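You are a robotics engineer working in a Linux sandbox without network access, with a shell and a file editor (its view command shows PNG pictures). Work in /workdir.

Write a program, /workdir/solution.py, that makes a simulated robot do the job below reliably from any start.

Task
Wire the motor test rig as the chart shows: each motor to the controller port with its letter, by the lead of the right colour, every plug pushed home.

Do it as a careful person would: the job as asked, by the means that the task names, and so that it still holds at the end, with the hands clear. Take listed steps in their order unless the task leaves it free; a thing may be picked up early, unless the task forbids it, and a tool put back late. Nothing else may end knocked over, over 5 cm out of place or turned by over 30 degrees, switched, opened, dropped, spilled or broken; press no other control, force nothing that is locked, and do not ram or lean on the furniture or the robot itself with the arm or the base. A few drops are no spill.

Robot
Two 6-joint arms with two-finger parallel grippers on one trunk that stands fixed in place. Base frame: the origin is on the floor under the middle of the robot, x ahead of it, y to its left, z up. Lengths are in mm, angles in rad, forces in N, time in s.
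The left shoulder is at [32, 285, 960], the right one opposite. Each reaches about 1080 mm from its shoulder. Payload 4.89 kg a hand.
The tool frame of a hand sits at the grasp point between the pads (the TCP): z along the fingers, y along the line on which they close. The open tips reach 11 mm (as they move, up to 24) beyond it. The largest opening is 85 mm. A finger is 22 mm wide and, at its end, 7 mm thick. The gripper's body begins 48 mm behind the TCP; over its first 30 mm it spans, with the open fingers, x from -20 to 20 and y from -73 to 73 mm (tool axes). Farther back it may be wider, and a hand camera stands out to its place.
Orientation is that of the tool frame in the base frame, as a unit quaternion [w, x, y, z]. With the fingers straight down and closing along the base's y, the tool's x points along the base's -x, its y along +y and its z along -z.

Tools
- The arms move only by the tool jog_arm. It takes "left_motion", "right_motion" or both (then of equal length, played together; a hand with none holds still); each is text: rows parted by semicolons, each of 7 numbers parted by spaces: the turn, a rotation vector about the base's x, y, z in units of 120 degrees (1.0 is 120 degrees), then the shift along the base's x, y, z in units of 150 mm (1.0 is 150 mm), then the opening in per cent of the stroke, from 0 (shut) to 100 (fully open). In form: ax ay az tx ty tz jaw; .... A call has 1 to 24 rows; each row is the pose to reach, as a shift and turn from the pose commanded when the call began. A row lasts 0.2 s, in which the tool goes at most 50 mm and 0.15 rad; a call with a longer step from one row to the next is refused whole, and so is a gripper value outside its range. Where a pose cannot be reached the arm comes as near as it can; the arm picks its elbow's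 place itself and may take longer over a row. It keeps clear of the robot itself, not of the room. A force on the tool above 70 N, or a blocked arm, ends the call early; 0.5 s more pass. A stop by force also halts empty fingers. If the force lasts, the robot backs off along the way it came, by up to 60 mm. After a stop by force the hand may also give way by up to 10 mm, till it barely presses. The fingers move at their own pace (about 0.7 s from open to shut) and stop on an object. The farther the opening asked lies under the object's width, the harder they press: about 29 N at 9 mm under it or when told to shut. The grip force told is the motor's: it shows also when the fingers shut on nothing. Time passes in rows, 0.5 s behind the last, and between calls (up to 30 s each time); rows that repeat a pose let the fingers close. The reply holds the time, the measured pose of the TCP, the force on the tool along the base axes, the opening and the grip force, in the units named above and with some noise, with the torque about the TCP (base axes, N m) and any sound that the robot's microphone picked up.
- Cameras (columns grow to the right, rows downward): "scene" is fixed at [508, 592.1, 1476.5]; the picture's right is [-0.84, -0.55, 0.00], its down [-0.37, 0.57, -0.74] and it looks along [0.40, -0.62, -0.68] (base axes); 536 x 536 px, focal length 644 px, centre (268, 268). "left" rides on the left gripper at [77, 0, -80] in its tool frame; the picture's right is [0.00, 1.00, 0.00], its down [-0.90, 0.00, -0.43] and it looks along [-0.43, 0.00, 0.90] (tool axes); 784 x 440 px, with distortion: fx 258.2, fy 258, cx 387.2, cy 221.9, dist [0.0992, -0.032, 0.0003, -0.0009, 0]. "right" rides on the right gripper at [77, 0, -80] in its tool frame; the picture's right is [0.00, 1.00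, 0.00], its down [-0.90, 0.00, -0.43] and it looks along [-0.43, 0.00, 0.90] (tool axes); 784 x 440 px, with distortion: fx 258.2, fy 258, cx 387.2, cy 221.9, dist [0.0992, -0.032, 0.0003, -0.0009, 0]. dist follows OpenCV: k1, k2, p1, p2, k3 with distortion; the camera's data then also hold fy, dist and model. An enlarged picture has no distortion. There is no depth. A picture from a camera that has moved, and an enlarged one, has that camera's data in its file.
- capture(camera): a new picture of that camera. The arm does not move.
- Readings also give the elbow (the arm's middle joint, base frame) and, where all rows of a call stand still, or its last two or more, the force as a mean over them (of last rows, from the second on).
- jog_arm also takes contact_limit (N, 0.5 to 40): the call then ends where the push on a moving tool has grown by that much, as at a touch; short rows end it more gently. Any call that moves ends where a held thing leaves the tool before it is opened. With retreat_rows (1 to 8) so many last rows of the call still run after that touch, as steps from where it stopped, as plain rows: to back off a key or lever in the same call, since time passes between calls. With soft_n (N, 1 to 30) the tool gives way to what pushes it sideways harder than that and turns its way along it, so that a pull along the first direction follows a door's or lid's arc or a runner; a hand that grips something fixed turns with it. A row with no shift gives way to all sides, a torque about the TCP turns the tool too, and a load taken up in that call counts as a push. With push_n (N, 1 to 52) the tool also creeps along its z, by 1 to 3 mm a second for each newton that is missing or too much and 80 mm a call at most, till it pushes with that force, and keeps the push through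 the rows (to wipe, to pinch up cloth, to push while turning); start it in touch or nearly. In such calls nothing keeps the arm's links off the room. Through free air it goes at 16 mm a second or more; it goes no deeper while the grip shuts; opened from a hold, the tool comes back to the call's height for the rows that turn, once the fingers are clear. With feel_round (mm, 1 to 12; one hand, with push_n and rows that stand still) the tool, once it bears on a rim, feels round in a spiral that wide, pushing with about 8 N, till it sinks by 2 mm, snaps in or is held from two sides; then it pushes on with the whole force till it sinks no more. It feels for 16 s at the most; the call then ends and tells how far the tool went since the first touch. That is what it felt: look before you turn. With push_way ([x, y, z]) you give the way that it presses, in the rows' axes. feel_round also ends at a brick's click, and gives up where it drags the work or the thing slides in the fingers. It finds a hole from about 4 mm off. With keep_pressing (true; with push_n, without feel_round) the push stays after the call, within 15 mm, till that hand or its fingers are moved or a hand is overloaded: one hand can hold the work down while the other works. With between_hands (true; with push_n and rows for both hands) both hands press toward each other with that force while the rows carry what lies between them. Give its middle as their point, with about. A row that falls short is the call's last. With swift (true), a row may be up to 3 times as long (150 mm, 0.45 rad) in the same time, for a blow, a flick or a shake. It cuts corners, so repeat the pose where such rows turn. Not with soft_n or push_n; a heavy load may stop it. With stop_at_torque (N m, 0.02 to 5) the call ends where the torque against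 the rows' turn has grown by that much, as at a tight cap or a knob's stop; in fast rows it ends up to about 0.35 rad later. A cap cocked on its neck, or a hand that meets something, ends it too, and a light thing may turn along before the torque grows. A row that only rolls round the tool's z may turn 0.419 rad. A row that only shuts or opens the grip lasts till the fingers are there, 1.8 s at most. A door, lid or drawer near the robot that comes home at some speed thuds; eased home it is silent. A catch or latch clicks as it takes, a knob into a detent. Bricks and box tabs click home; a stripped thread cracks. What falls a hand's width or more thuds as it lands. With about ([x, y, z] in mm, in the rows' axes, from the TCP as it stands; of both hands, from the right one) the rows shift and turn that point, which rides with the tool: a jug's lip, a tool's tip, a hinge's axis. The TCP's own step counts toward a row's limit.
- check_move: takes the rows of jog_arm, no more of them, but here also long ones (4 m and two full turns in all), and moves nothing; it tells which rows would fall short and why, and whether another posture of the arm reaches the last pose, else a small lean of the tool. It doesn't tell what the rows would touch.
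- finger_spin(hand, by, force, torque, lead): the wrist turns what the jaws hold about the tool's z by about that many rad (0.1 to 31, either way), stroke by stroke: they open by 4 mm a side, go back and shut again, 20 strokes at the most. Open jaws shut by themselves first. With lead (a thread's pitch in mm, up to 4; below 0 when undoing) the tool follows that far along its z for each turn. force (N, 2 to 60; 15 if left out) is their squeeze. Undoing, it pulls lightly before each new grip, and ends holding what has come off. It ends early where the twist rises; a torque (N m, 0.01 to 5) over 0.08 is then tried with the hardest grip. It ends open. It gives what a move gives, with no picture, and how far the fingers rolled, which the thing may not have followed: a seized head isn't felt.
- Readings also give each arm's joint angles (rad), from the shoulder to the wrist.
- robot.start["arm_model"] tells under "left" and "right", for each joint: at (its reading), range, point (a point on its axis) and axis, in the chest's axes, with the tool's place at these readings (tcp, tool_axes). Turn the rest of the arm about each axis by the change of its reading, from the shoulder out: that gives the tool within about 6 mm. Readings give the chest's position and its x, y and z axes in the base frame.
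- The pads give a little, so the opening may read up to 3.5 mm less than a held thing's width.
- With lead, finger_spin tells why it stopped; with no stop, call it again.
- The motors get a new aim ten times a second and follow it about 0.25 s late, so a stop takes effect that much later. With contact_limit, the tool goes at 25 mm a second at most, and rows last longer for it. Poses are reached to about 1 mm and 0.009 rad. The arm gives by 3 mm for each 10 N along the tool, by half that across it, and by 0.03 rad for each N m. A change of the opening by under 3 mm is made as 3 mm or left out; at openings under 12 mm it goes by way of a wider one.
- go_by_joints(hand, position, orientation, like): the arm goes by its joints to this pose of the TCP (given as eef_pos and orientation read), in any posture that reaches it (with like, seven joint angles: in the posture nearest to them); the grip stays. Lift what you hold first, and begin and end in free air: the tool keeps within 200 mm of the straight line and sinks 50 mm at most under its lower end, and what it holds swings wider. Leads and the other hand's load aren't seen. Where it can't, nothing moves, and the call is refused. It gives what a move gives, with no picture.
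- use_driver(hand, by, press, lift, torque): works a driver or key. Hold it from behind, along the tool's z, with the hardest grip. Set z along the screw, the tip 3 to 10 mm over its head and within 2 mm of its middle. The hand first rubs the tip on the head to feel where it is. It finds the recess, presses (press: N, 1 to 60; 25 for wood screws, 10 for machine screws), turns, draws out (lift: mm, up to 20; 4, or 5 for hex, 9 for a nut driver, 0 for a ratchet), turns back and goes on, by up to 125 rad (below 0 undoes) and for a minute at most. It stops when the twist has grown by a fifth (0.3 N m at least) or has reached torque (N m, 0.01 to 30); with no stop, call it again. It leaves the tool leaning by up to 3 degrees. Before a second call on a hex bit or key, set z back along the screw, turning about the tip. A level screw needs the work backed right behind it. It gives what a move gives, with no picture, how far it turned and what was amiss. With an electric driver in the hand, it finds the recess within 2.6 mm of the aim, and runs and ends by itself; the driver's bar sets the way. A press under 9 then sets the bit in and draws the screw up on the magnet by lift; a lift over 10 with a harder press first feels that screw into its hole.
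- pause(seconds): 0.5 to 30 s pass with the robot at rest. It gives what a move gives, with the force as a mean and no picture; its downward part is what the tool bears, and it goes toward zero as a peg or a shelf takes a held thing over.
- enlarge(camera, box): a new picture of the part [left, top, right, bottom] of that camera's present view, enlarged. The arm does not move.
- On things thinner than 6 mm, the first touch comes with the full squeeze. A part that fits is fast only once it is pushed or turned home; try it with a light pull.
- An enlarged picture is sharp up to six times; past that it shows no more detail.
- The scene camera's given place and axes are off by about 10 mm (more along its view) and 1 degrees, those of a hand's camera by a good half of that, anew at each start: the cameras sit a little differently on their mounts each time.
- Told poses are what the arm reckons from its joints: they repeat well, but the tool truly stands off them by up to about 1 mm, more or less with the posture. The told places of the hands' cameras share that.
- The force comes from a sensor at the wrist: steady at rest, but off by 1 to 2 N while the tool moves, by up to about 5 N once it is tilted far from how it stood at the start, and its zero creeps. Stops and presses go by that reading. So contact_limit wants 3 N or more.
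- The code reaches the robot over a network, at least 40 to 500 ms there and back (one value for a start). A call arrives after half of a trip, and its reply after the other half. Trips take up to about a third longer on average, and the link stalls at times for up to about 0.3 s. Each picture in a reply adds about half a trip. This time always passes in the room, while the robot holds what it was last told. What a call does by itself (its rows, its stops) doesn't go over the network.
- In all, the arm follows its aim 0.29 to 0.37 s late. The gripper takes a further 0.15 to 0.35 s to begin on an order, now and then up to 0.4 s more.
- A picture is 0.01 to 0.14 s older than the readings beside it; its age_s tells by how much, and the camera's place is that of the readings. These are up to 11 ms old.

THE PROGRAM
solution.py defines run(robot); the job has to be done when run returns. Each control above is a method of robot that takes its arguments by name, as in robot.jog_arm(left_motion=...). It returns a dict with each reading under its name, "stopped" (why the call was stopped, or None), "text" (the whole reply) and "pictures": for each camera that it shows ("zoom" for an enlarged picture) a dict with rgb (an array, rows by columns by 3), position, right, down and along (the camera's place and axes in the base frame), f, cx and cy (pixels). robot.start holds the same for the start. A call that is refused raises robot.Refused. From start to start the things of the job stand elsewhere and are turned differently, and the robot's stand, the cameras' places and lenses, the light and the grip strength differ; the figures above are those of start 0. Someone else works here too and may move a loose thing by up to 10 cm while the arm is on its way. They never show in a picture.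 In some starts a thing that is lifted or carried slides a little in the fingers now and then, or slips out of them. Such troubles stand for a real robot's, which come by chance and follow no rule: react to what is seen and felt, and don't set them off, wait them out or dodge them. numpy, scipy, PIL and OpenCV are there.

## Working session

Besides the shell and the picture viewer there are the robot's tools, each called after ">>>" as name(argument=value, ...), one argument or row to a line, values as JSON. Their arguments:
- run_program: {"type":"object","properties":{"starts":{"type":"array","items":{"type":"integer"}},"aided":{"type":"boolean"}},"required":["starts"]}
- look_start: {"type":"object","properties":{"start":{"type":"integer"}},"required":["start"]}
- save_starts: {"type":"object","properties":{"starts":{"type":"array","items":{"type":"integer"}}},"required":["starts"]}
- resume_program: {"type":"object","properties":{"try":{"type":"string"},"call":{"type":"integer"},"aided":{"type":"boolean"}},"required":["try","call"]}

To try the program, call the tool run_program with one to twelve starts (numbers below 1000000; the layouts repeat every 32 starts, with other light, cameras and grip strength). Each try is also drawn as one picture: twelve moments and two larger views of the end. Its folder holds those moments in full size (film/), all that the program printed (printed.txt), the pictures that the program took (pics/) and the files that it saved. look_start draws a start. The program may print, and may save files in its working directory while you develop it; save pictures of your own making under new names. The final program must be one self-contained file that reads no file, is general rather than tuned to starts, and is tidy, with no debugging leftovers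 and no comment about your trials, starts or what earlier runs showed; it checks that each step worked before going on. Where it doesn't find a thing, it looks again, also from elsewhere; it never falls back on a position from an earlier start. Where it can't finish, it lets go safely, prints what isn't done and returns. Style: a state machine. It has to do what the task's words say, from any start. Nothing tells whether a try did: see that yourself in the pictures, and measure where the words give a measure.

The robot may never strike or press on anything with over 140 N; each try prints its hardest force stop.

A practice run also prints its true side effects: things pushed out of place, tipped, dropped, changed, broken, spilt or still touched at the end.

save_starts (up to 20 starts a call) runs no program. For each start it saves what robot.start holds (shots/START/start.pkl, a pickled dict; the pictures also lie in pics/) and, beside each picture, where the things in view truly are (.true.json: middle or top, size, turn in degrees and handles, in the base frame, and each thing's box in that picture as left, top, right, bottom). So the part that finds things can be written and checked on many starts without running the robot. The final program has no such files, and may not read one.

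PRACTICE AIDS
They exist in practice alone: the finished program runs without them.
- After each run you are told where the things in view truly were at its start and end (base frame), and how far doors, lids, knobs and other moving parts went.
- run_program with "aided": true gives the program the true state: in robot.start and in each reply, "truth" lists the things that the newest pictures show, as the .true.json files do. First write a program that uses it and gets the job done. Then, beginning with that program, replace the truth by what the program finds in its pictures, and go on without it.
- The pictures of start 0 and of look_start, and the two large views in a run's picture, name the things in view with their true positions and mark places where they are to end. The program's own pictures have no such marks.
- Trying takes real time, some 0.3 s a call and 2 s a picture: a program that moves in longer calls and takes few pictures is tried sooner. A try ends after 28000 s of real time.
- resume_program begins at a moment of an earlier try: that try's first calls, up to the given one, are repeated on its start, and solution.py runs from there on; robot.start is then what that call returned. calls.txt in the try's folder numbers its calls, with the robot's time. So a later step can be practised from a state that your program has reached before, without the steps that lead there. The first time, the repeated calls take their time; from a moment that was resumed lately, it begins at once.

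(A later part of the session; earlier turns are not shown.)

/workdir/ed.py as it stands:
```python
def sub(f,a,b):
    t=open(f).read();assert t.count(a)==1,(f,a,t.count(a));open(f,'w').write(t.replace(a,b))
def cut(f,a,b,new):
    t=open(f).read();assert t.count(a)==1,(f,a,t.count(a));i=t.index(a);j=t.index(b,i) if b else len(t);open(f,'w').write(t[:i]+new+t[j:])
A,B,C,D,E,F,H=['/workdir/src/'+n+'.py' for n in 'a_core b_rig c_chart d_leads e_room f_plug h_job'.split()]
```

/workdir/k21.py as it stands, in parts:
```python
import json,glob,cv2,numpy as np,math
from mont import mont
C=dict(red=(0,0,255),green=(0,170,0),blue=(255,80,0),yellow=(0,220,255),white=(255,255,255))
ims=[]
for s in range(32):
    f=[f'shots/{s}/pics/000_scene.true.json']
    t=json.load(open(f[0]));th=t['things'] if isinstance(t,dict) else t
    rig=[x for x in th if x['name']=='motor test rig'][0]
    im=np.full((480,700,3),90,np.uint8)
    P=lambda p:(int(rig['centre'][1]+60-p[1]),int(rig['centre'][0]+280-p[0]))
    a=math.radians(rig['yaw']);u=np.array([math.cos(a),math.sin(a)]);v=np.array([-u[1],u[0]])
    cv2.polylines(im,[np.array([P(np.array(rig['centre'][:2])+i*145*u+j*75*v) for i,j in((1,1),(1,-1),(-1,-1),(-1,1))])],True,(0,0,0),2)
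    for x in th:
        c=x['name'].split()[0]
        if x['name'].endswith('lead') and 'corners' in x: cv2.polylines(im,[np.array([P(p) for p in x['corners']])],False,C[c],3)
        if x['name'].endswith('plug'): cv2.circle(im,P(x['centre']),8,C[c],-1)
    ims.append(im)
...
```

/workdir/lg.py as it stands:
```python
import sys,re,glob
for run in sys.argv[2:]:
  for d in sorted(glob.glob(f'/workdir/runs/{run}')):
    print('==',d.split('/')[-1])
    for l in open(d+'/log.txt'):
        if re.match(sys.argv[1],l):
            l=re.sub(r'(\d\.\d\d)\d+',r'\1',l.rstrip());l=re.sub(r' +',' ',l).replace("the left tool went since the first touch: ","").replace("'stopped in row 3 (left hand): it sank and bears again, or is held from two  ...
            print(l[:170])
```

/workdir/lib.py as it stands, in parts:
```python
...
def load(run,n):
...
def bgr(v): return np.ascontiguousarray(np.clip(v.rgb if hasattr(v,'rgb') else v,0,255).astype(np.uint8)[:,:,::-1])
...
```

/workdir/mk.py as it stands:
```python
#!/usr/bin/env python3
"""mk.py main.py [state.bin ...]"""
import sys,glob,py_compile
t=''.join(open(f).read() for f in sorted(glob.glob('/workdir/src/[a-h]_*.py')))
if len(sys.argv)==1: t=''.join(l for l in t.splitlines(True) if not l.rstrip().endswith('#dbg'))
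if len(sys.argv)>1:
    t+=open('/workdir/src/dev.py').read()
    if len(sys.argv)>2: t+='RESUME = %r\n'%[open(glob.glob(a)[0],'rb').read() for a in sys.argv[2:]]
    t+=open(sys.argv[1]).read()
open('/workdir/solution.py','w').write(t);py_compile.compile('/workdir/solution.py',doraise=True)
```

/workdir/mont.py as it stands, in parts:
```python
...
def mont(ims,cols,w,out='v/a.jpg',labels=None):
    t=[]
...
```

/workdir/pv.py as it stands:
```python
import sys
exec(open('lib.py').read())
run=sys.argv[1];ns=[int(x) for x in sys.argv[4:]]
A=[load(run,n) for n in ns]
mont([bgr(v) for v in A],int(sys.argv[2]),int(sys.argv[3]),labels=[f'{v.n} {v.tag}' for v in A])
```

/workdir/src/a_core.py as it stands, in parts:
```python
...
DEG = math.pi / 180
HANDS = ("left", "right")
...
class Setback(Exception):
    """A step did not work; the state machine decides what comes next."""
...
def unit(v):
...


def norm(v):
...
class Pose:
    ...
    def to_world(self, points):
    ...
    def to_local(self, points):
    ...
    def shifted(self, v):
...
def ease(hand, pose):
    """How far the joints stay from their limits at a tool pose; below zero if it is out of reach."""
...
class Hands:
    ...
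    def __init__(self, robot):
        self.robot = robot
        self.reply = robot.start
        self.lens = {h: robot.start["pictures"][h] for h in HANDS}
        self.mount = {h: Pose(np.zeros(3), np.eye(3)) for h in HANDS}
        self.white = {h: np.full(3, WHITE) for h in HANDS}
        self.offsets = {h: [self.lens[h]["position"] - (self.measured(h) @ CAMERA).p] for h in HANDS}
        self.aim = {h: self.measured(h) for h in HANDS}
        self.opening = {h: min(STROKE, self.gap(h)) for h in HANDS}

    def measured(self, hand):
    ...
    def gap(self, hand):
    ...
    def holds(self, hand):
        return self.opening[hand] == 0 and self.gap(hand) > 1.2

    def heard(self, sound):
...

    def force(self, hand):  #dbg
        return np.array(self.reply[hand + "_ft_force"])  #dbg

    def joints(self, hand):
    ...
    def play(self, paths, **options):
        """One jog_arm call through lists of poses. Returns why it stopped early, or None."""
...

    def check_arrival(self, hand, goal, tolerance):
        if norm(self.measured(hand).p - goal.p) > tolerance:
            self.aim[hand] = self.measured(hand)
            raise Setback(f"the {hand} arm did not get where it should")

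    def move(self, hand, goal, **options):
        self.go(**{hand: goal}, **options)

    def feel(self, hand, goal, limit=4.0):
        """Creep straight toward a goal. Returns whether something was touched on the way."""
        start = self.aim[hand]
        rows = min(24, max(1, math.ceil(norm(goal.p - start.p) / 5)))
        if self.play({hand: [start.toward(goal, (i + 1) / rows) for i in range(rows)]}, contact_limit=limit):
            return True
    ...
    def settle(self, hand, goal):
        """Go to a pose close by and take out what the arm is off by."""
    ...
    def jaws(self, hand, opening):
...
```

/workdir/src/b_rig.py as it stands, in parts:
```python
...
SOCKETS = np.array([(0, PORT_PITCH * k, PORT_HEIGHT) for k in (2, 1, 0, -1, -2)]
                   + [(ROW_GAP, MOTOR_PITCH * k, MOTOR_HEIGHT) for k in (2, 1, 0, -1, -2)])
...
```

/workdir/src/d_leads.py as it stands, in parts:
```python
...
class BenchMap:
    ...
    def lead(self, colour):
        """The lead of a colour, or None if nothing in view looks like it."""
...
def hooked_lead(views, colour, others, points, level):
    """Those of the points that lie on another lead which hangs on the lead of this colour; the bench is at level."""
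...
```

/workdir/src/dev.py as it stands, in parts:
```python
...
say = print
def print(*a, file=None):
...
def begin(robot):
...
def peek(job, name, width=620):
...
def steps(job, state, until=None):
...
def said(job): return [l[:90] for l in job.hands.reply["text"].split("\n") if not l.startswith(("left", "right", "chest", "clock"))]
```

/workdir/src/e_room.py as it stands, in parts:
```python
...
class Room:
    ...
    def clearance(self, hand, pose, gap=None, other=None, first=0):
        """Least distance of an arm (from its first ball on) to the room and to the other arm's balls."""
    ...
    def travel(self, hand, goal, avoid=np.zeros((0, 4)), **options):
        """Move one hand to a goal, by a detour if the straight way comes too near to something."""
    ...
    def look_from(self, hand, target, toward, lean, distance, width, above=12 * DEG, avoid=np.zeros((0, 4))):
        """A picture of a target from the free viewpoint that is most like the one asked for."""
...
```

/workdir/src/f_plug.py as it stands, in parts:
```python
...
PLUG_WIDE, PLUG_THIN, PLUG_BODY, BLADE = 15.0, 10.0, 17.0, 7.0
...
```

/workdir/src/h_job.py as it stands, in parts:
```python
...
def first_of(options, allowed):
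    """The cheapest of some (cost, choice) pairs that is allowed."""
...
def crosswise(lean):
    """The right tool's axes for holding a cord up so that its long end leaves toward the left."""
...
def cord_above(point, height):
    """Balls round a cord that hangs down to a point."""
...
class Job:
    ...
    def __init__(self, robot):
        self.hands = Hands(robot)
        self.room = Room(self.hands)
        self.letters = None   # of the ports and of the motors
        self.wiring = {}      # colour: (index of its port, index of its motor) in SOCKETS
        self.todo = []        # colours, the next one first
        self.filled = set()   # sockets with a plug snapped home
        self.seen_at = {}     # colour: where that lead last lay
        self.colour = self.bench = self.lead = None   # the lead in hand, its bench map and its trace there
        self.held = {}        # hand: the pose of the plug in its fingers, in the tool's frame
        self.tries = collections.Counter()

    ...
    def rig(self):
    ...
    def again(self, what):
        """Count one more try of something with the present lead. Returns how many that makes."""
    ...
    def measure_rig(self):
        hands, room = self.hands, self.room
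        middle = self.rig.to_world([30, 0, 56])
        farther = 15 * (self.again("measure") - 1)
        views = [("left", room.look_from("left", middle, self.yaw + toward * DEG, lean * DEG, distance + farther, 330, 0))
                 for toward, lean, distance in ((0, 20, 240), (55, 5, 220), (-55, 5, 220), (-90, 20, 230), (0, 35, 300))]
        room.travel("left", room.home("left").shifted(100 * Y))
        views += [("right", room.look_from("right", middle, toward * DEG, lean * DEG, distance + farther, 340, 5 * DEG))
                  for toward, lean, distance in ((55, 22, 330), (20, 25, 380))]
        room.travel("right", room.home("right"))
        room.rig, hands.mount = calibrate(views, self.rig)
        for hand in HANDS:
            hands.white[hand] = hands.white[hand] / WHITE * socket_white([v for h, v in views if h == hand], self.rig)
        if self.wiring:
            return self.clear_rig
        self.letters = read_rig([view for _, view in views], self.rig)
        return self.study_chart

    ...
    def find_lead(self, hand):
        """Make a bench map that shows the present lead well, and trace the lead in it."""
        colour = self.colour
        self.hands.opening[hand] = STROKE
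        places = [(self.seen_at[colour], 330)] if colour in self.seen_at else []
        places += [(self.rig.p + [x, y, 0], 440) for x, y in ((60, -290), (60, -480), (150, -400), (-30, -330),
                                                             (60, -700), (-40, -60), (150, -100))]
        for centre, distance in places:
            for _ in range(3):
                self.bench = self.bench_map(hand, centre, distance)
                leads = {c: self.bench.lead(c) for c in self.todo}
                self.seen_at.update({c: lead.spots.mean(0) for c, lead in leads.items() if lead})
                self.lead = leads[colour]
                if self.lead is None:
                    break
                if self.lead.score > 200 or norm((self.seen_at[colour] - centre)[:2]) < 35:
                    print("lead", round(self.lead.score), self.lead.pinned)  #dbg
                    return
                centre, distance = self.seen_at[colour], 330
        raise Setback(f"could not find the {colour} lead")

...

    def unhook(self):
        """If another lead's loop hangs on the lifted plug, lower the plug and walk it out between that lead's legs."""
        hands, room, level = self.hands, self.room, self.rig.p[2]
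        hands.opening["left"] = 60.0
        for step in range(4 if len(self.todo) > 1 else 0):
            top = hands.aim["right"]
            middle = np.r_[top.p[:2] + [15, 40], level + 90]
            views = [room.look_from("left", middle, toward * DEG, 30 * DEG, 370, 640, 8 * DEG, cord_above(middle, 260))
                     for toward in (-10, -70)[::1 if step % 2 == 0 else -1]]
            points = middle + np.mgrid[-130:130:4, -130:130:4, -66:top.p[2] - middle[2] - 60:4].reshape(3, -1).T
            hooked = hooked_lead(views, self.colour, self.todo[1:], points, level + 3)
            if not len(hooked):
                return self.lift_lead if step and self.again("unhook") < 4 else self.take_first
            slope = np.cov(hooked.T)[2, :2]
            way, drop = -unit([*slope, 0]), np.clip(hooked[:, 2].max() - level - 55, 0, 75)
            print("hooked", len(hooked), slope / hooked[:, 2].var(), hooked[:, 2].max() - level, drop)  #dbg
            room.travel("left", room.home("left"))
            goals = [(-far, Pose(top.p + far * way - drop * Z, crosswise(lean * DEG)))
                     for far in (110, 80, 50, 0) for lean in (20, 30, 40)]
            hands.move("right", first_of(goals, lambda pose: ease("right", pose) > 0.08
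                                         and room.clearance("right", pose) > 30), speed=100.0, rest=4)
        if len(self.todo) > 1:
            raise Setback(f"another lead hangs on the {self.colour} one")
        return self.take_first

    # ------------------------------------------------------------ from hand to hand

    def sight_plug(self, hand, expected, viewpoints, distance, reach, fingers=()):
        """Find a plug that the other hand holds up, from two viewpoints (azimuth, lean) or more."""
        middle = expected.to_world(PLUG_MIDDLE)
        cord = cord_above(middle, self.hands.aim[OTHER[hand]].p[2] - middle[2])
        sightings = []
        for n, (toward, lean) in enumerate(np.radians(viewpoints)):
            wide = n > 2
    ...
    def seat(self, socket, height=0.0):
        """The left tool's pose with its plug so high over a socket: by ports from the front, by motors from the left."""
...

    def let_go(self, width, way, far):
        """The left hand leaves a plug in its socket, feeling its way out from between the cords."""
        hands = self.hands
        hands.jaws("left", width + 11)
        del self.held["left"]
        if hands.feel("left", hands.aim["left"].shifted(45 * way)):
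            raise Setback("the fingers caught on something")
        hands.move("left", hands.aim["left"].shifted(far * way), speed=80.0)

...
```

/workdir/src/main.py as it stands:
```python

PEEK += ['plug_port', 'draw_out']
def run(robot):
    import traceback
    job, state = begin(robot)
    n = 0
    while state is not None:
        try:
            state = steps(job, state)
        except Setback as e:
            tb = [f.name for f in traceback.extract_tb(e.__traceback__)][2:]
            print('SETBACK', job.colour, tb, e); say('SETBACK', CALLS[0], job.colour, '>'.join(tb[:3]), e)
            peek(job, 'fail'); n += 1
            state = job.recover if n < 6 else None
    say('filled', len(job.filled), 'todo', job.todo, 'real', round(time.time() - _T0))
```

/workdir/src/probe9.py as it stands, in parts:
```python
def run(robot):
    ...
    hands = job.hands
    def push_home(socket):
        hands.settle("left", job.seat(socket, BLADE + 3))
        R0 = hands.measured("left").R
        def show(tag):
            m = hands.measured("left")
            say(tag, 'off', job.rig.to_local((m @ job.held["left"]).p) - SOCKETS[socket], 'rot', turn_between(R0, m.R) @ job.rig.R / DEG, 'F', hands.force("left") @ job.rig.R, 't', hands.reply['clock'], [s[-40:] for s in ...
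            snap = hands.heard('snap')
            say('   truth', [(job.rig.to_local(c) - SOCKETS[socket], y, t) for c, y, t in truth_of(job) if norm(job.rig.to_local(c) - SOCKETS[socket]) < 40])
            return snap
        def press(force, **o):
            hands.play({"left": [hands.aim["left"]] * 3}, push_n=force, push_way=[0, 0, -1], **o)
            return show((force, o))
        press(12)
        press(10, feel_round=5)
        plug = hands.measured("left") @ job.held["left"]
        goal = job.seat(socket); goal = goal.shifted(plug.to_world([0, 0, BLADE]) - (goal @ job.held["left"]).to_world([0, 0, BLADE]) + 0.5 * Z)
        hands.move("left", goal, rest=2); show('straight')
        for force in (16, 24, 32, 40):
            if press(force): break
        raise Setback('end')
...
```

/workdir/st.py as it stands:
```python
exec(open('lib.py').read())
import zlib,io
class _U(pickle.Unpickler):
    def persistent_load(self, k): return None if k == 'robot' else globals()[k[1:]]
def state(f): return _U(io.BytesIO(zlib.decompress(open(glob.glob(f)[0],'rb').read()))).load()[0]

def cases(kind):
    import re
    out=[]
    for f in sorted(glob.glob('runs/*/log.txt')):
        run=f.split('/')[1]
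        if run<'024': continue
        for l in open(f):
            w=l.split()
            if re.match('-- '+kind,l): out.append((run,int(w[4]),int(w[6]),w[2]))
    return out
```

```bash
cd /workdir && python3 - <<'E'
t=open('k21.py').read()
t=t.replace("    rig=[x","    for cam in ('left','right'):\n        t=json.load(open(f[0].replace('scene',cam)));th+=t['things'] if isinstance(t,dict) else t\n    th+=[dict(name='motor test rig',centre=[800,250],yaw=-90)]\n    rig=[x")
open('k21.py','w').write(t)
E
python3 k21.py
```

```text
(no output)
```

View /workdir/v/a.jpg

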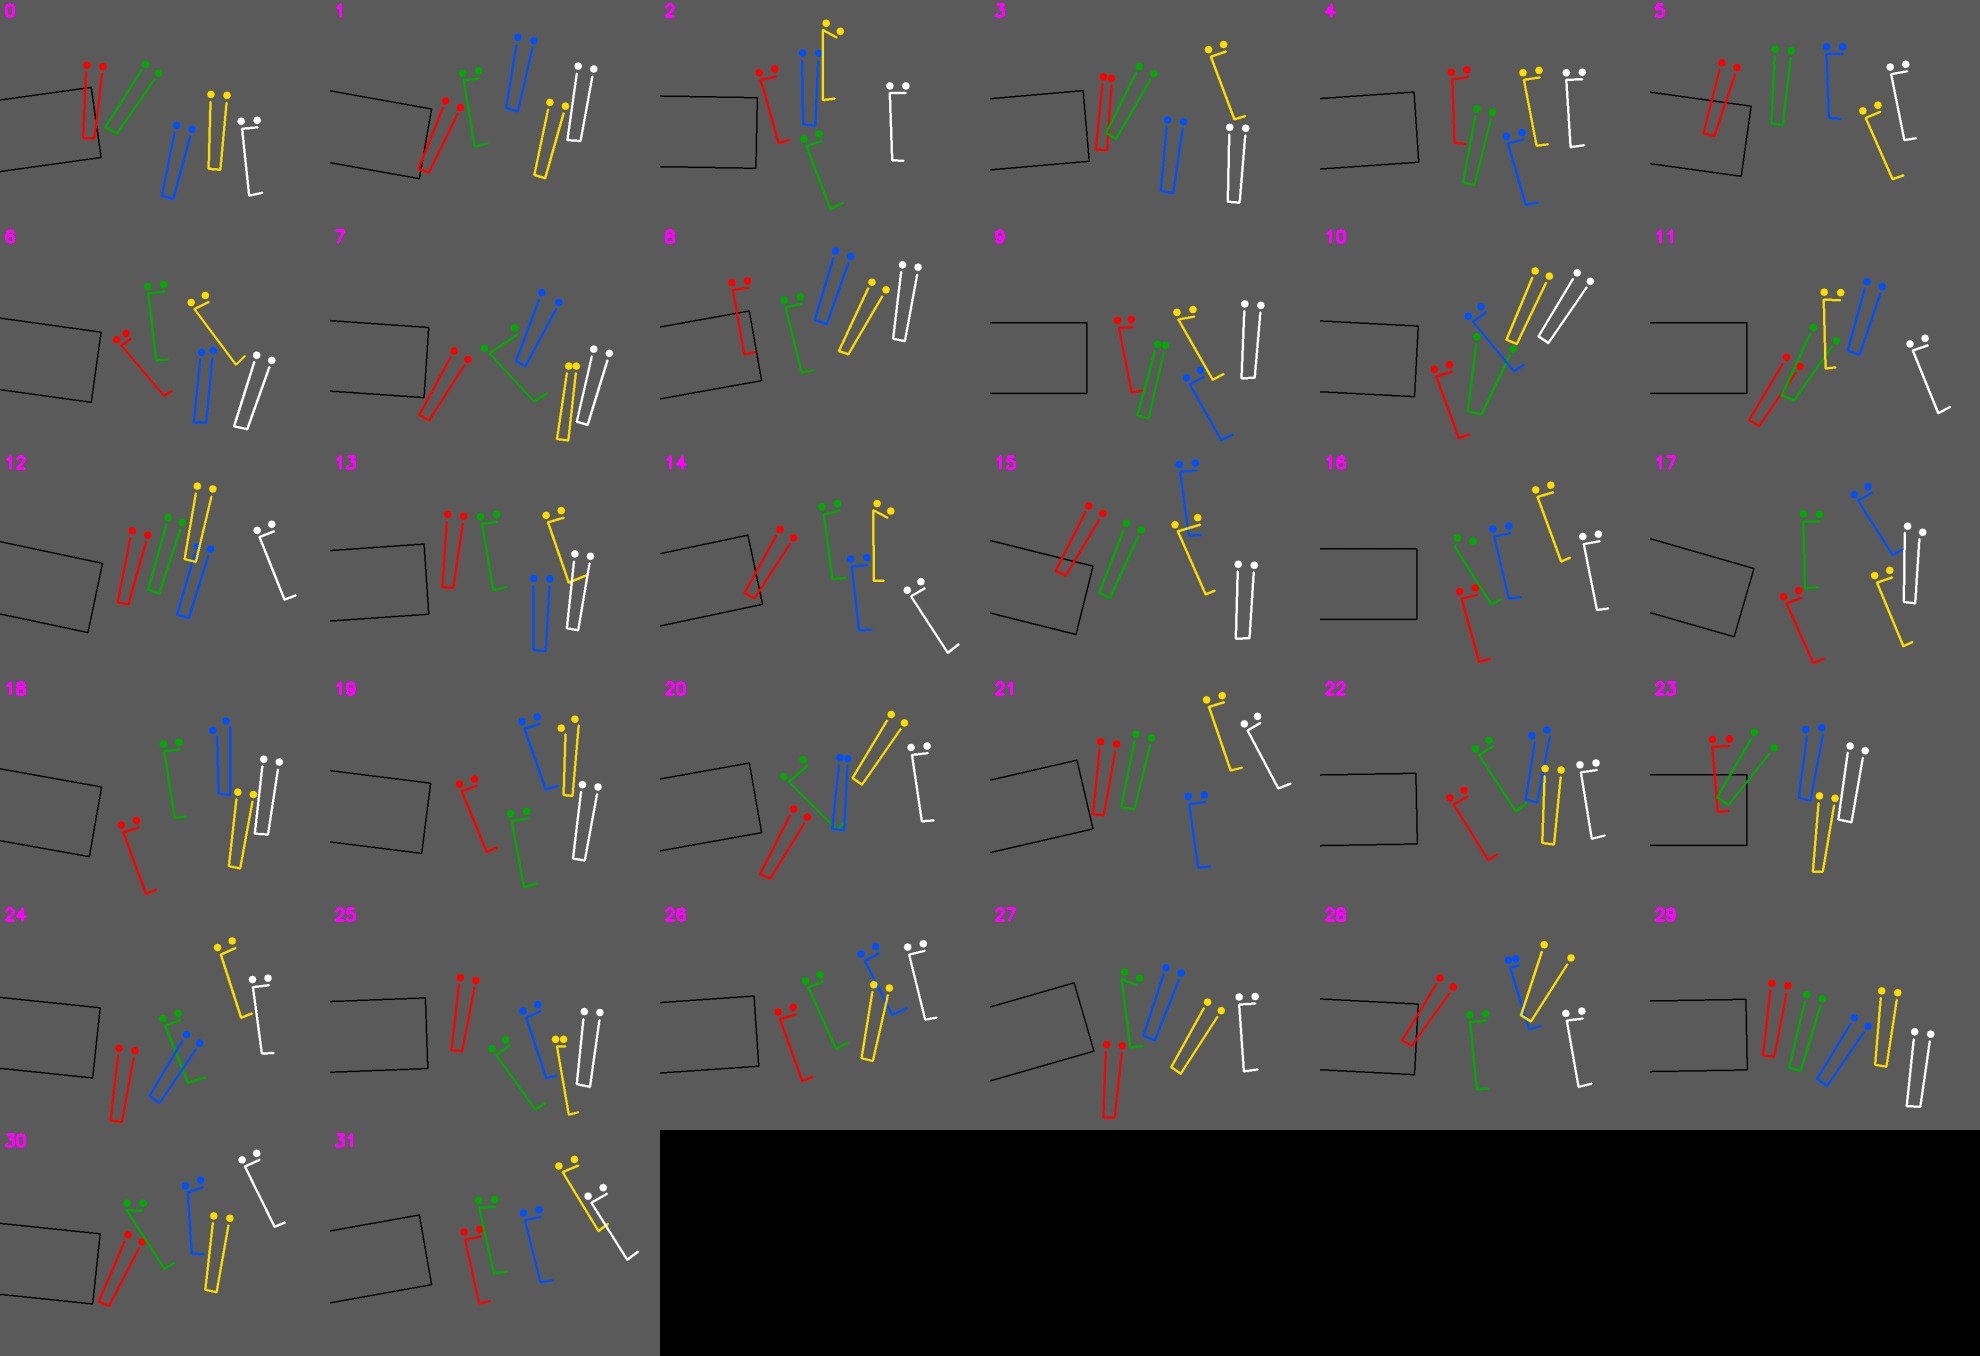

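```bash
cd /workdir && python3 lg.py '(-- unhook|hooked|  aloft|SETBACK)' 028_start3 028_start9 028_start20 028_start10 | awk '/==/{n=0} {if(n++<7)print}'; cat > k22.py <<'E'
exec(open('st.py').read())
ims=[];lab=[]
for run,k in (('028_start3',0),('028_start9',0),('028_start20',0),('028_start10',0)):
    n=[int(l.split()[6]) for l in open(f'runs/{run}/log.txt') if l.startswith('-- unhook')][k]
    for m in (n,n+1):
        ims.append(bgr(load(run,m)));lab.append(f'{run} {m}')
mont(ims,2,800,labels=lab)
E
python3 k22.py
```

```text
== 028_start3
-- unhook green call 37 pic 15 t 75.1
 aloft yellow 272 5 1 1
 aloft red 272 184 59 166
 aloft white 272 1518 22 164
 aloft blue 272 10 0 0
hooked 1518 [-0.36 -0.46] 284.00 75.0
== 028_start9
-- unhook green call 35 pic 14 t 71.0
 aloft yellow 256 6 1 1
 aloft red 256 374 86 221
 aloft white 256 1530 47 358
 aloft blue 256 2 0 0
hooked 1530 [-1.11 -0.5 ] 287.99 75.0
== 028_start20
-- unhook green call 35 pic 14 t 64.8
 aloft yellow 231 3 0 0
 aloft red 231 3 0 0
 aloft white 231 1143 161 537
 aloft blue 231 385 144 324
hooked 1143 [-0.07 -0.19] 288.0 75.0
== 028_start10
-- unhook green call 35 pic 14 t 60.7
 aloft yellow 321 4 0 0
 aloft red 321 3 0 0
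 aloft white 321 940 19 103
 aloft blue 321 3 0 1
hooked 940 [-0.41 -0.45] 288.0 75.0
```

View /workdir/v/a.jpg

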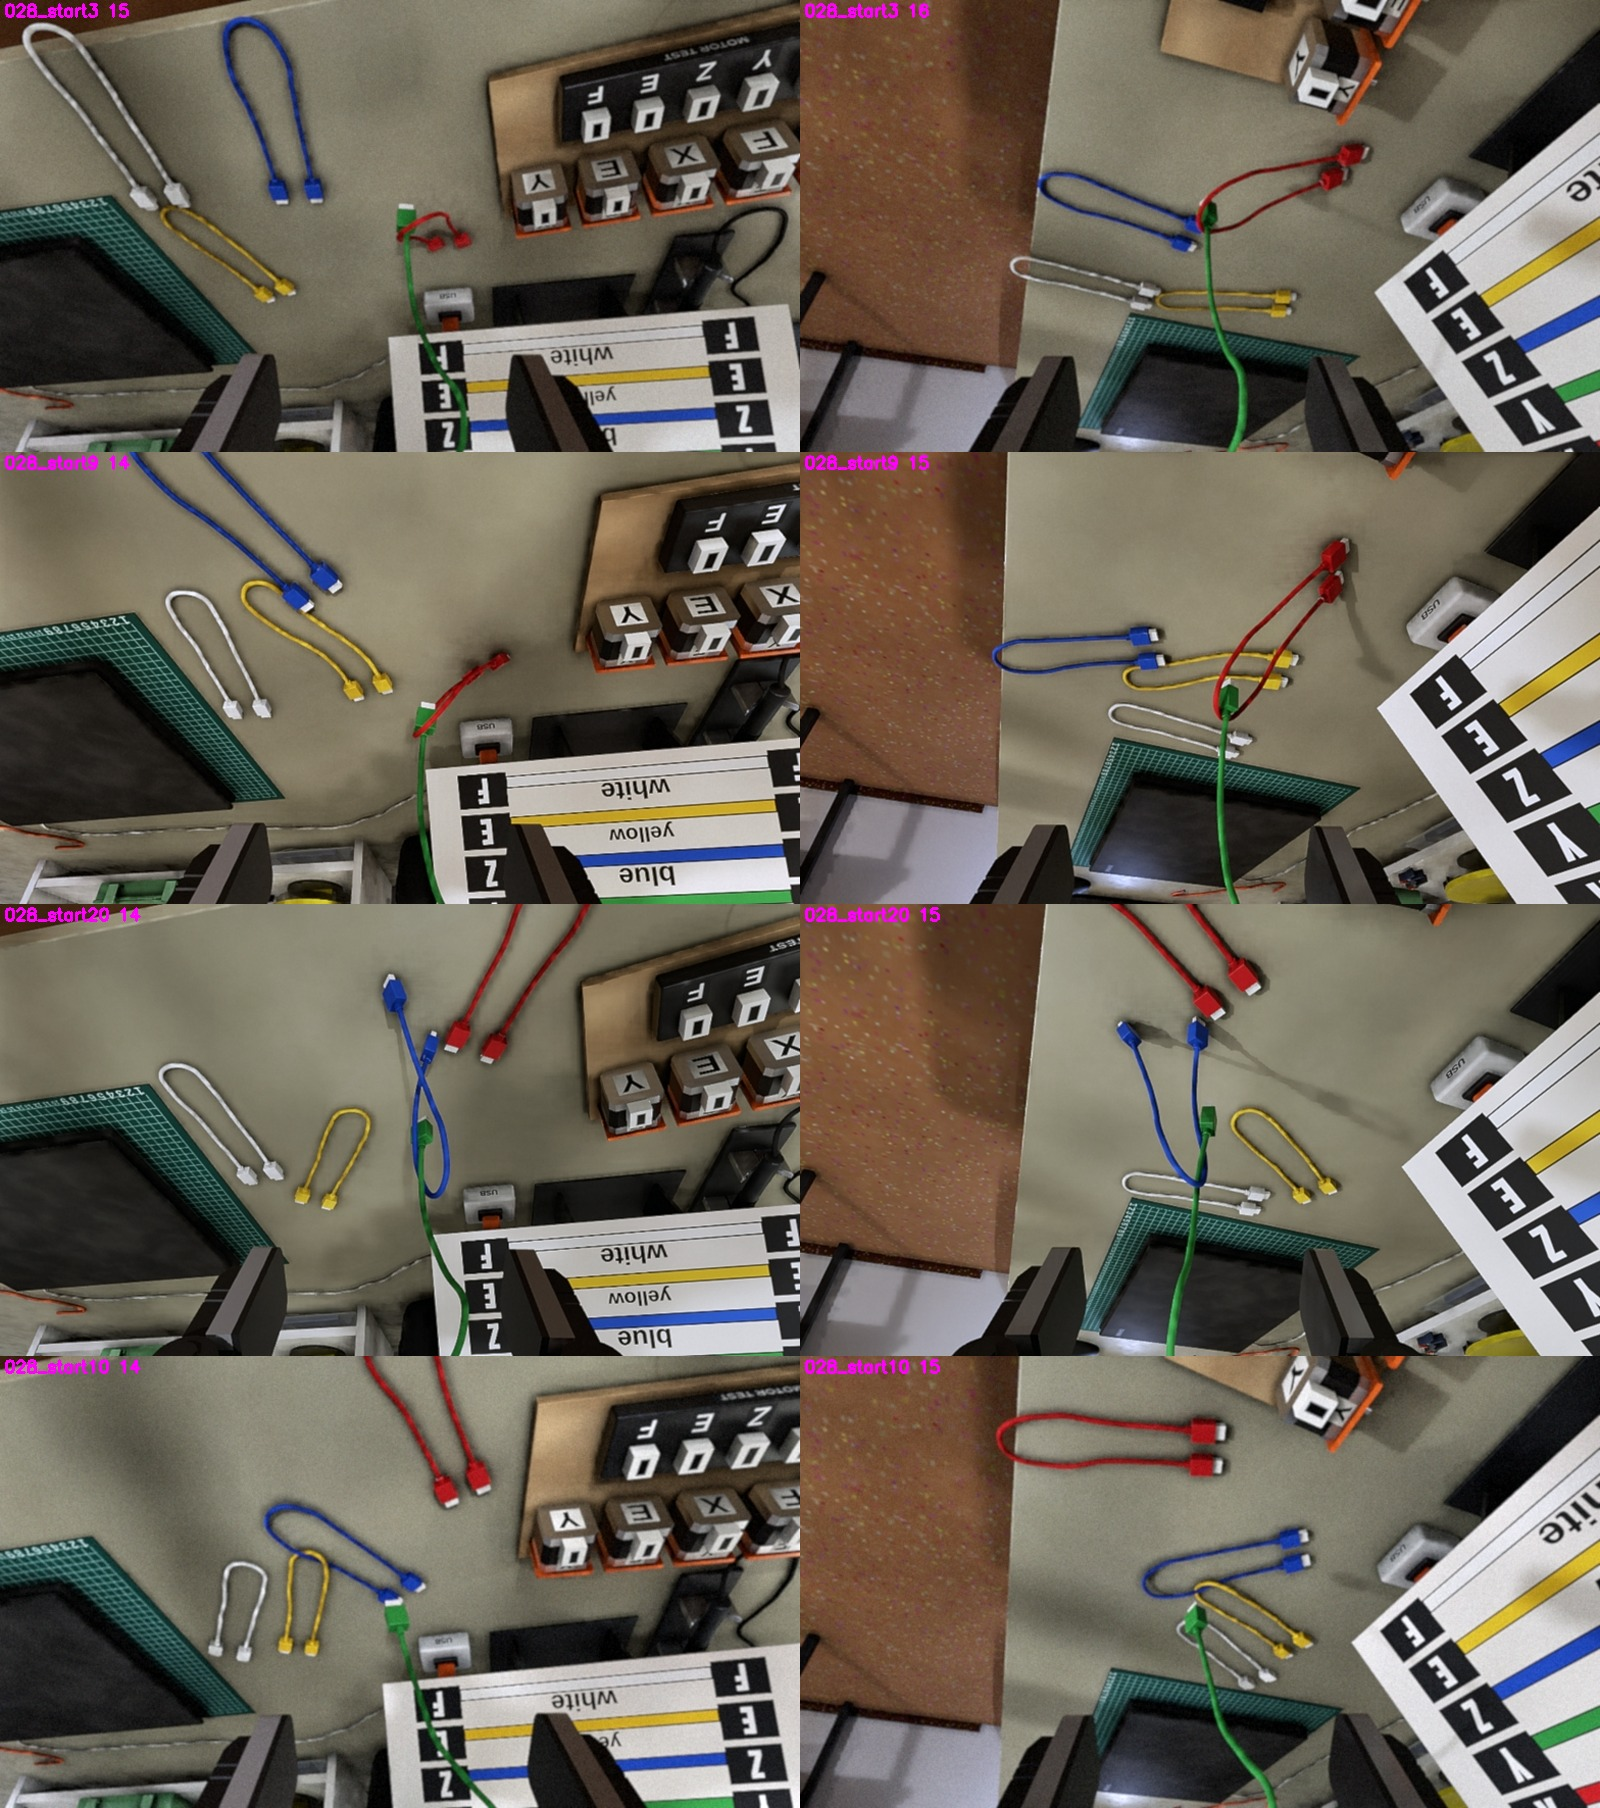

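```bash
cd /workdir && cp -r src src_028 && cat > e1.py <<'E'
from ed import *
sub(A,'''        return self.opening[hand] == 0 and self.gap(hand) > 1.2
''','''        return self.opening[hand] == 0 and self.gap(hand) > 0.2
''')
sub(A,'''    def force(self, hand):  #dbg
        return np.array(self.reply[hand + "_ft_force"])  #dbg
''','''    def force(self, hand):
        return np.array(self.reply[hand + "_ft_force"])
''')
cut(A,'    def check_arrival(','    def move(','''    def check_arrival(self, hand, goal, tolerance):
        off = norm(self.measured(hand).p - goal.p)
        if off > 2.5:
            self.take_bearings(hand)
        if off > tolerance:
            raise Setback(f"the {hand} arm did not get where it should")

    def take_bearings(self, hand):
        """An arm that bears no load stands where it was told to."""
        if norm(self.force(hand)) < 8:
            self.aim[hand] = self.measured(hand)

''')
sub(A,'''        self.aim = {h: self.measured(h) for h in HANDS}

    def camera''','''        for hand in HANDS:
            self.take_bearings(hand)

    def camera''')
cut(H,'    def push_home(','    def let_go(','''    def press(self, *forces, **options):
        """Push the left hand's plug down with one force after another. Returns whether it snapped home."""
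        hands = self.hands
        for force in forces:
            hands.play({"left": [hands.aim["left"]] * 3}, push_n=force, push_way=[0, 0, -1], **options)
            print("pushed", force, options, self.rig.to_local((hands.measured("left") @ self.held["left"]).p) - SOCKETS[self.wiring[self.colour][self.wiring[self.colour][1] not in self.filled]], hands.force("left"), said(self)[:2])  #dbg
            if hands.heard("snap"):
                return True
        return False

    def feel_for_slot(self, socket):
        """Feel round on a socket's rim, and set the plug upright again. Returns whether it snapped home at once."""
        hands, held = self.hands, self.held["left"]
        if self.press(10, feel_round=5):
            return True
        upright, tip = self.seat(socket), (hands.measured("left") @ held).to_world(BLADE * Z)
        hands.move("left", upright.shifted(tip - (upright @ held).to_world(BLADE * Z) + 0.5 * Z), rest=2)
        return hands.heard("snap")

    def push_home(self, socket):
        hands = self.hands
        hands.settle("left", self.seat(socket, BLADE + 3))
        home = self.press(12, 22)
        if not home and (hands.measured("left").p - self.seat(socket).p)[2] < BLADE - 0.7:
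            home = self.press(30, 38, 46)
        if not home:
            self.press(3)
            home = self.feel_for_slot(socket) or self.press(14, 23, 31, 39, 46)
        if home:
            self.filled.add(socket)
        self.press(1)
        if not home:
            raise Setback(f"the {self.colour} plug did not snap home")

''')
sub(H,'''        hands.jaws("left", width + 11)
        del self.held["left"]
''','''        hands.jaws("left", width + 11)
        hands.take_bearings("left")
        del self.held["left"]
''')
cut(H,'    def unhook(','    # ------------------------------------------------------------ from hand','''    def find_hooked(self):
        """Points on another lead that the lifted one has taken up with it, if there is any."""
        hands, level = self.hands, self.rig.p[2]
        # Much else in the room is white, so the white lead counts only where it lay across this one.
        others = [colour for colour in self.todo[1:] if colour != "white" or colour in self.crossing]
        if not others:
            return np.zeros((0, 3))
        hands.opening["left"] = 60.0
        top = hands.aim["right"].p
        middle = np.r_[top[:2] + [15, 40], level + 90]
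        sides = [(-10, 30), (-70, 30)] + [(-110, 20), (-40, 5)] * ("white" in others)
        views = [self.room.look_from("left", middle, toward * DEG, lean * DEG, 370, 640, 8 * DEG, cord_above(middle, 260))
                 for toward, lean in sides]
        points = middle + np.mgrid[-130:130:4, -130:130:4, -66:top[2] - middle[2] - 60:4].reshape(3, -1).T
        return hooked_lead(views, self.colour, others, points, level + 3)

    def unhook(self):
        """If another lead's loop hangs on the lifted plug, lower the plug and walk it out between that lead's legs."""
        hands, room, hooked = self.hands, self.room, self.find_hooked()
        if not len(hooked):
            return self.take_first
        room.travel("left", room.home("left"))
        if self.again("unhook") % 4 == 0:
            raise Setback(f"another lead hangs on the {self.colour} one")
        to_feet = -unit([*np.cov(hooked.T)[2, :2], 0])
        print("hooked", len(hooked), np.cov(hooked.T)[2, :2] / hooked[:, 2].var(), hooked[:, 2].max() - self.rig.p[2])  #dbg
        top = hands.aim["right"].p
        for far, drop in ((0, 75), (120, 75)):
            goals = [(-share, Pose(top + share * far * to_feet - drop * Z, crosswise(lean * DEG)))
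                     for share in (1, 0.75, 0.5, 0) for lean in (20, 30, 40)]
            hands.move("right", first_of(goals, lambda pose: ease("right", pose) > 0.08
                                         and room.clearance("right", pose) > 30), speed=100.0, rest=3)
            peek(self, "unhook", 450)  #dbg
        return self.lift_lead

''')
sub(H,'''        self.held = {}        # hand''','''        self.crossing = []    # colours of the leads that lay across it
        self.held = {}        # hand''')
sub(H,'''                    print("lead", round(self.lead.score), self.lead.pinned)  #dbg
''','''                    self.crossing = [c for c, lead in leads.items() if lead and c != colour
                                     and cKDTree(lead.spots).query(self.lead.spots)[0].min() < 7]
                    print("lead", round(self.lead.score), self.lead.pinned, self.crossing)  #dbg
''')
E
python3 e1.py && cat > src/probe11.py <<'E'

def run(robot):
    job, state = begin(robot)
    job.crossing = []
    try: steps(job, state, 'take_first')
    except Setback as e: say(e)
    peek(job, 'end', 450)
    say([l for l in open('log.txt') if l.startswith(('hooked', '  aloft'))])
E
./mk.py src/probe11.py 'runs/028_start3/state_037_unhook.bin' 'runs/028_start9/state_035_unhook.bin' 'runs/028_start20/state_035_unhook.bin'
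```

```text
(no output)
```

>>> resume_program(
  try="028_start3",
  call=37,
)

```text
start 3: the program ran to its end; ended at 106 s after 16 calls; force stops 0; side effects: mr green lead is still touched; picture: runs/037_start3/film.png
truly, at the start (base frame, mm): red lead middle [835.0, 6.0, 754.0]; red plug middle [927.0, 7.0, 755.0], turned -42.0 degrees; red plug middle [924.0, -10.0, 755.0], turned -179.0 degrees; green lead middle [861.0, -41.0, 753.0]; green plug middle [949.0, -69.0, 755.0], turned -113.0 degrees; green plug middle [934.0, -100.0, 755.0], turned -57.0 degrees; blue lead middle [743.0, -135.0, 752.0]; blue plug middle [836.0, -129.0, 755.0], turned -7.0 degrees; blue plug middle [832.0, -163.0, 755.0], turned -4.0 degrees; yellow lead middle [904.0, -261.0, 752.0]; yellow plug middle [985.0, -216.0, 755.0], turned 23.0 degrees; yellow plug middle [996.0, -248.0, 755.0], turned 17.0 degrees; white lead middle [727.0, -273.0, 752.0]; white plug middle [820.0, -261.0, 755.0], turned 1.0 degrees; white plug middle [818.0, -295.0, 755.0], turned -5.0 degrees; motor test rig middle [810.0, 187.0, 783.0], turned -85.0 degrees
truly, at the end (base frame, mm): red lead middle [840.0, -29.0, 752.0]; red plug middle [928.0, 5.0, 755.0], turned 12.0 degrees; red plug middle [930.0, -23.0, 755.0], turned 109.0 degrees; green lead middle [804.0, -39.0, 993.0]; green plug middle [801.0, -52.0, 845.0], turned 167.0 degrees; green plug middle [779.0, -134.0, 1064.0], turned 163.0 degrees; blue lead middle [743.0, -135.0, 752.0]; blue plug middle [836.0, -129.0, 755.0], turned -7.0 degrees; blue plug middle [832.0, -163.0, 755.0], turned -4.0 degrees; yellow lead middle [904.0, -261.0, 752.0]; yellow plug middle [985.0, -216.0, 755.0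], turned 23.0 degrees; yellow plug middle [996.0, -248.0, 755.0], turned 17.0 degrees; white lead middle [727.0, -273.0, 752.0]; white plug middle [820.0, -261.0, 755.0], turned 1.0 degrees; white plug middle [818.0, -295.0, 755.0], turned -5.0 degrees; motor test rig middle [810.0, 187.0, 783.0], turned -85.0 degrees
['  aloft yellow 276 6 2 2\n', '  aloft red 276 191 64 173\n', '  aloft blue 276 10 0 0\n', 'hooked 191 [-0.83 -0.05] 252.0\n', '  aloft yellow 331 2 0 0\n', '  aloft red 331 7 0 0\n', '  aloft blue 331 9 0 0\n']
```

>>> resume_program(
  try="028_start9",
  call=35,
)

```text
start 9: the program ran to its end; ended at 102 s after 16 calls; force stops 0; side effects: mr green lead is still touched; picture: runs/038_start9/film.png
truly, at the start (base frame, mm): red lead middle [835.0, 22.0, 754.0]; red plug middle [924.0, 52.0, 755.0], turned -55.0 degrees; red plug middle [926.0, 23.0, 755.0], turned -167.0 degrees; green lead middle [784.0, -17.0, 754.0]; green plug middle [873.0, -33.0, 755.0], turned -14.0 degrees; green plug middle [871.0, -50.0, 755.0], turned 60.0 degrees; blue lead middle [729.0, -151.0, 752.0]; blue plug middle [802.0, -94.0, 755.0], turned 23.0 degrees; blue plug middle [818.0, -124.0, 755.0], turned 3.0 degrees; yellow lead middle [861.0, -128.0, 752.0]; yellow plug middle [941.0, -74.0, 755.0], turned 15.0 degrees; yellow plug middle [947.0, -108.0, 755.0], turned 7.0 degrees; white lead middle [866.0, -228.0, 752.0]; white plug middle [959.0, -218.0, 755.0], turned -11.0 degrees; white plug middle [956.0, -252.0, 755.0], turned 2.0 degrees; motor test rig middle [844.0, 262.0, 783.0], turned -90.0 degrees
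truly, at the end (base frame, mm): red lead middle [850.0, -25.0, 752.0]; red plug middle [915.0, 43.0, 755.0], turned 37.0 degrees; red plug middle [930.0, 17.0, 755.0], turned 99.0 degrees; green lead middle [833.0, -54.0, 1021.0]; green plug middle [832.0, -59.0, 886.0], turned 167.0 degrees; green plug middle [808.0, -154.0, 1038.0], turned 166.0 degrees; blue lead middle [729.0, -151.0, 752.0]; blue plug middle [802.0, -94.0, 755.0], turned 23.0 degrees; blue plug middle [818.0, -124.0, 755.0], turned 3.0 degrees; yellow lead middle [861.0, -128.0, 752.0]; yellow plug middle [941.0, -74.0, 755.0], turned 15.0 degrees; yellow plug middle [947.0, -108.0, 755.0], turned 7.0 degrees; white lead middle [866.0, -228.0, 752.0]; white plug middle [959.0, -218.0, 755.0], turned -11.0 degrees; white plug middle [956.0, -252.0, 755.0], turned 2.0 degrees; motor test rig middle [844.0, 262.0, 783.0], turned -90.0 degrees
['  aloft yellow 262 10 1 3\n', '  aloft red 262 380 88 226\n', '  aloft blue 262 3 0 0\n', 'hooked 380 [-0.74 -0.1 ] 252.0\n', '  aloft yellow 303 14 0 0\n', '  aloft red 303 5 0 0\n', '  aloft blue 303 2 0 0\n']
```

>>> resume_program(
  try="028_start20",
  call=35,
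)

```text
start 20: the program ran to its end; ended at 92 s after 16 calls; force stops 0; side effects: mr green lead is still touched; picture: runs/039_start20/film.png
truly, at the start (base frame, mm): red lead middle [784.0, 70.0, 752.0]; red plug middle [872.0, 39.0, 755.0], turned -32.0 degrees; red plug middle [855.0, 10.0, 755.0], turned -15.0 degrees; green lead middle [888.0, -19.0, 754.0]; green plug middle [941.0, 60.0, 755.0], turned 116.0 degrees; green plug middle [977.0, 19.0, 755.0], turned 128.0 degrees; blue lead middle [889.0, -60.0, 754.0]; blue plug middle [981.0, -59.0, 755.0], turned 172.0 degrees; blue plug middle [979.0, -76.0, 755.0], turned 25.0 degrees; yellow lead middle [987.0, -132.0, 752.0]; yellow plug middle [1073.0, -168.0, 755.0], turned -41.0 degrees; yellow plug middle [1055.0, -196.0, 755.0], turned -14.0 degrees; white lead middle [913.0, -238.0, 752.0]; white plug middle [1003.0, -210.0, 755.0], turned 0.0 degrees; white plug middle [1006.0, -244.0, 755.0], turned 13.0 degrees; motor test rig middle [870.0, 262.0, 783.0], turned -80.0 degrees
truly, at the end (base frame, mm): red lead middle [784.0, 70.0, 752.0]; red plug middle [872.0, 39.0, 755.0], turned -32.0 degrees; red plug middle [855.0, 10.0, 755.0], turned -15.0 degrees; green lead middle [860.0, -37.0, 1001.0]; green plug middle [881.0, -44.0, 859.0], turned -170.0 degrees; green plug middle [843.0, -133.0, 1044.0], turned 132.0 degrees; blue lead middle [942.0, -34.0, 754.0]; blue plug middle [855.0, -59.0, 755.0], turned -156.0 degrees; blue plug middle [854.0, -38.0, 756.0], turned -7.0 degrees; yellow lead middle [987.0, -132.0, 752.0]; yellow plug middle [1073.0, -168.0, 755.0], turned -39.0 degrees; yellow plug middle [1055.0, -196.0, 755.0], turned -19.0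 degrees; white lead middle [913.0, -238.0, 752.0]; white plug middle [1003.0, -210.0, 755.0], turned 0.0 degrees; white plug middle [1006.0, -244.0, 755.0], turned 13.0 degrees; motor test rig middle [870.0, 262.0, 783.0], turned -80.0 degrees
['  aloft yellow 225 3 0 0\n', '  aloft red 225 3 0 0\n', '  aloft blue 225 385 144 321\n', 'hooked 385 [0.1  0.12] 172.0\n', '  aloft yellow 280 1 0 0\n']
```

```bash
cd /workdir; ls runs/028_start8/state_4[0-9]*; awk '/-- pinch_second .* call 437/{f=1} f{print; if(n++>16)exit}' runs/028_start8/log.txt | cut -c1-220; awk '$1>="#425" && $1<="#462" && length($1)==4' runs/028_start8/moves.txt | cut -c1-200
```

```text
runs/028_start8/state_406_lift_lead.bin
runs/028_start8/state_407_unhook.bin
runs/028_start8/state_423_take_first.bin
runs/028_start8/state_433_let_hang.bin
runs/028_start8/state_437_pinch_second.bin
-- pinch_second yellow call 437 pic 128 t 906.3
plug fit 1.517983575440258 (array([0.87, 0.84]), array([ 0.03, -0.23,  0.17,  0.2 ]))
plug p=[ -8.87 -20.91   6.67] tilt=9.6 nose=[ 0.09  0.14 -0.99] wide_az=60.6
swing (-30, array([0, 0, 0]))
plug fit 1.4878562714193262 (array([0.82, 0.83]), array([-0.02, -0.1 ,  0.11,  0.06]))
plug p=[ 0.38  0.02 -0.19] tilt=9.4 nose=[ 0.09  0.14 -0.99] wide_az=60.5
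swing (30, array([0, 0, 0]))
plug fit 1.4987693716826724 (array([0.84, 0.8 ]), array([ 0.05, -0.19,  0.13,  0.16]))
plug p=[-0.41 -0.08  0.6 ] tilt=9.4 nose=[ 0.06  0.15 -0.99] wide_az=60.4
swing (-30, array([0, 0, 0]))
SETBACK yellow ['pinch_second', 'take_hanging'] the yellow plug does not hang so that it can be taken
#426 886.9 rt2384 go<move<travel<look_from left 10 [734.6 -70.4 954.2] [735.2 -70.5 953.9] F [ 1.5 -2.4 -0.8] gap 59.5   
#427 888.6 rt2388 go<move<travel<look_from left 5 [777.1 -77.9 899.1] [777.2 -78.4 899. ] F [ 0.2 -2.6 -0.2] gap 59.5   
#429 891.2 rt2395 go<move<travel<grasp_plug left 7 [843.3 -46.1 834.4] [843.7 -46.  834. ] F [-0.9 -1.   1.1] gap 34.6   
#431 893.8 rt2403 go<move<settle<grasp_plug left 8 [852.  -57.2 786.7] [852.6 -57.5 786.7] F [-0.3 -0.6  0.7] gap 34.6   
#432 895.2 rt2407 go<move<settle<grasp_plug left 3 [851.4 -56.9 786.8] [852.6 -57.4 786.7] F [-0.1 -0.5  0.6] gap 34.6   
#433 897.1 rt2412 jaws<grasp_plug<take_hanging<take_first left 3 [851.4 -56.9 786.8] [852.6 -57.4 786.7] F [-0.2 -0.4  0.6] gap 14.7   
#434 900.2 rt2421 go<together<let_hang<steps left 11 [741.8 -50.9 992. ] [741.8 -51.1 991.5] F [-0.4 -2.2 -0.7] gap 14.7   
#434 900.2 rt2421 go<together<let_hang<steps right 11 [ 732.3 -201.4 1007.9] [ 732.5 -201.5 1007.9] F [ 0.2 -0.6 -1.2] gap 3.1   
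#435 902.9 rt2429 go<together<let_hang<steps left 10 [ 712.2  -45.  1197.1] [ 713.3  -45.4 1197.6] F [-3.3 -1.  -0.1] gap 15.0   
#435 902.9 rt2429 go<together<let_hang<steps right 10 [ 667.2 -165.  1067.1] [ 666.7 -164.6 1067.1] F [ 0.6 -1.2 -1.5] gap 3.1   
#436 904.9 rt2434 jaws<let_hang<steps<run right 3 [ 667.2 -165.  1067.1] [ 666.8 -164.7 1067.2] F [ 0.  -0.7 -1.6] gap 44.8   
#437 906.3 rt2438 go<move<let_hang<steps right 3 [ 637.2 -235.  1097.1] [ 637.2 -234.5 1096.8] F [ 0.5 -0.7 -1.6] gap 44.8   
#438 911.8 rt2452 go<move<travel<look_from right 24 [ 594.3 -119.1 1119.7] [ 594.2 -118.8 1119.3] F [ 0.6 -1.7 -1.3] gap 59.8   
#440 914.8 rt2457 go<move<travel<look_from right 10 [ 519.5   14.  1179. ] [ 519.3   14.3 1179.1] F [ 0.  -0.8 -1.3] gap 59.8   
#441 916.6 rt2459 go<move<travel<look_from right 5 [ 555.3    4.4 1119.7] [ 555.6    4.5 1119.6] F [-0.2 -0.6 -0.7] gap 59.8   
#443 919.5 rt2464 go<move<travel<take_hanging right 9 [ 479.1 -300.  1038.6] [ 478.3 -299.2 1039. ] F [ 0.8 -0.9 -1.4] gap 59.8   
#444 921.5 rt2468 go<move<travel<take_hanging left 6 [ 707.4  -69.5 1197.1] [ 707.7  -69.7 1196.8] F [-4.4 -0.1  0.8] gap 14.7   
#445 924.2 rt2471 go<move<travel<look_from right 9 [ 601.  -122.5 1141.4] [ 601.1 -122.  1141.3] F [-0.1 -0.8 -1.5] gap 59.8   
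#447 925.8 rt2474 go<move<travel<look_from right 3 [ 582.7 -144.4 1205.4] [ 582.9 -143.8 1205.9] F [ 0.2 -1.2 -1.4] gap 59.8   
#448 928.5 rt2477 go<move<travel<look_from right 10 [ 542.4  -16.7 1205.4] [ 542.1  -16.3 1205.4] F [ 0.2 -1.  -1.1] gap 59.8   
#449 930.3 rt2478 go<move<travel<look_from right 5 [ 569.9  -24.1 1141.4] [ 569.7  -23.9 1141.3] F [ 0.  -0.6 -0.4] gap 59.8   
#451 933.5 rt2486 go<move<travel<take_hanging right 9 [ 479.1 -300.  1038.6] [ 479.2 -299.4 1038.4] F [-0.2  0.  -1.2] gap 59.8   
#452 935.4 rt2491 go<move<travel<take_hanging left 6 [ 712.2  -45.2 1197.1] [ 712.8  -45.8 1197.9] F [-2.4 -1.8 -0.1] gap 14.7   
#453 938.0 rt2495 go<move<travel<look_from right 9 [ 602.5 -123.2 1141.3] [ 602.8 -122.6 1141.2] F [ 0.3 -0.9 -1.3] gap 59.8   
#455 939.6 rt2498 go<move<travel<look_from right 3 [ 584.2 -145.  1205.2] [ 583.8 -144.9 1205.3] F [ 0.3 -1.  -1.4] gap 59.8   
#456 942.4 rt2502 go<move<travel<look_from right 10 [ 544.   -17.4 1205.2] [ 543.6  -16.9 1205.1] F [ 0.  -0.9 -1.3] gap 59.8   
#457 944.1 rt2505 go<move<travel<look_from right 5 [ 571.5  -24.8 1141.3] [ 571.6  -25.  1141.2] F [-0.3 -0.9 -1.2] gap 59.8   
#459 947.1 rt2511 go<move<travel<take_hanging right 8 [ 479.1 -300.  1038.6] [ 479.5 -299.4 1039. ] F [ 0.3 -0.9 -1.2] gap 59.8   
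#460 949.1 rt2516 go<move<travel<take_hanging left 6 [ 707.3  -69.7 1197.1] [ 708.   -70.3 1196.8] F [-3.6  0.6  1. ] gap 14.7   
```

```bash
cd /workdir && python3 pv.py 028_start8 2 700 128 129 130 131 && ls runs/028_start8/peek*
```

```text
runs/028_start8/peek_040_draw_out.jpg
runs/028_start8/peek_132_fail.jpg
runs/028_start8/peek_214_plug_port.jpg
runs/028_start8/peek_265_fail.jpg
runs/028_start8/peek_293_fail.jpg
runs/028_start8/peek_350_fail.jpg
runs/028_start8/peek_389_fail.jpg
runs/028_start8/peek_461_fail.jpg
```

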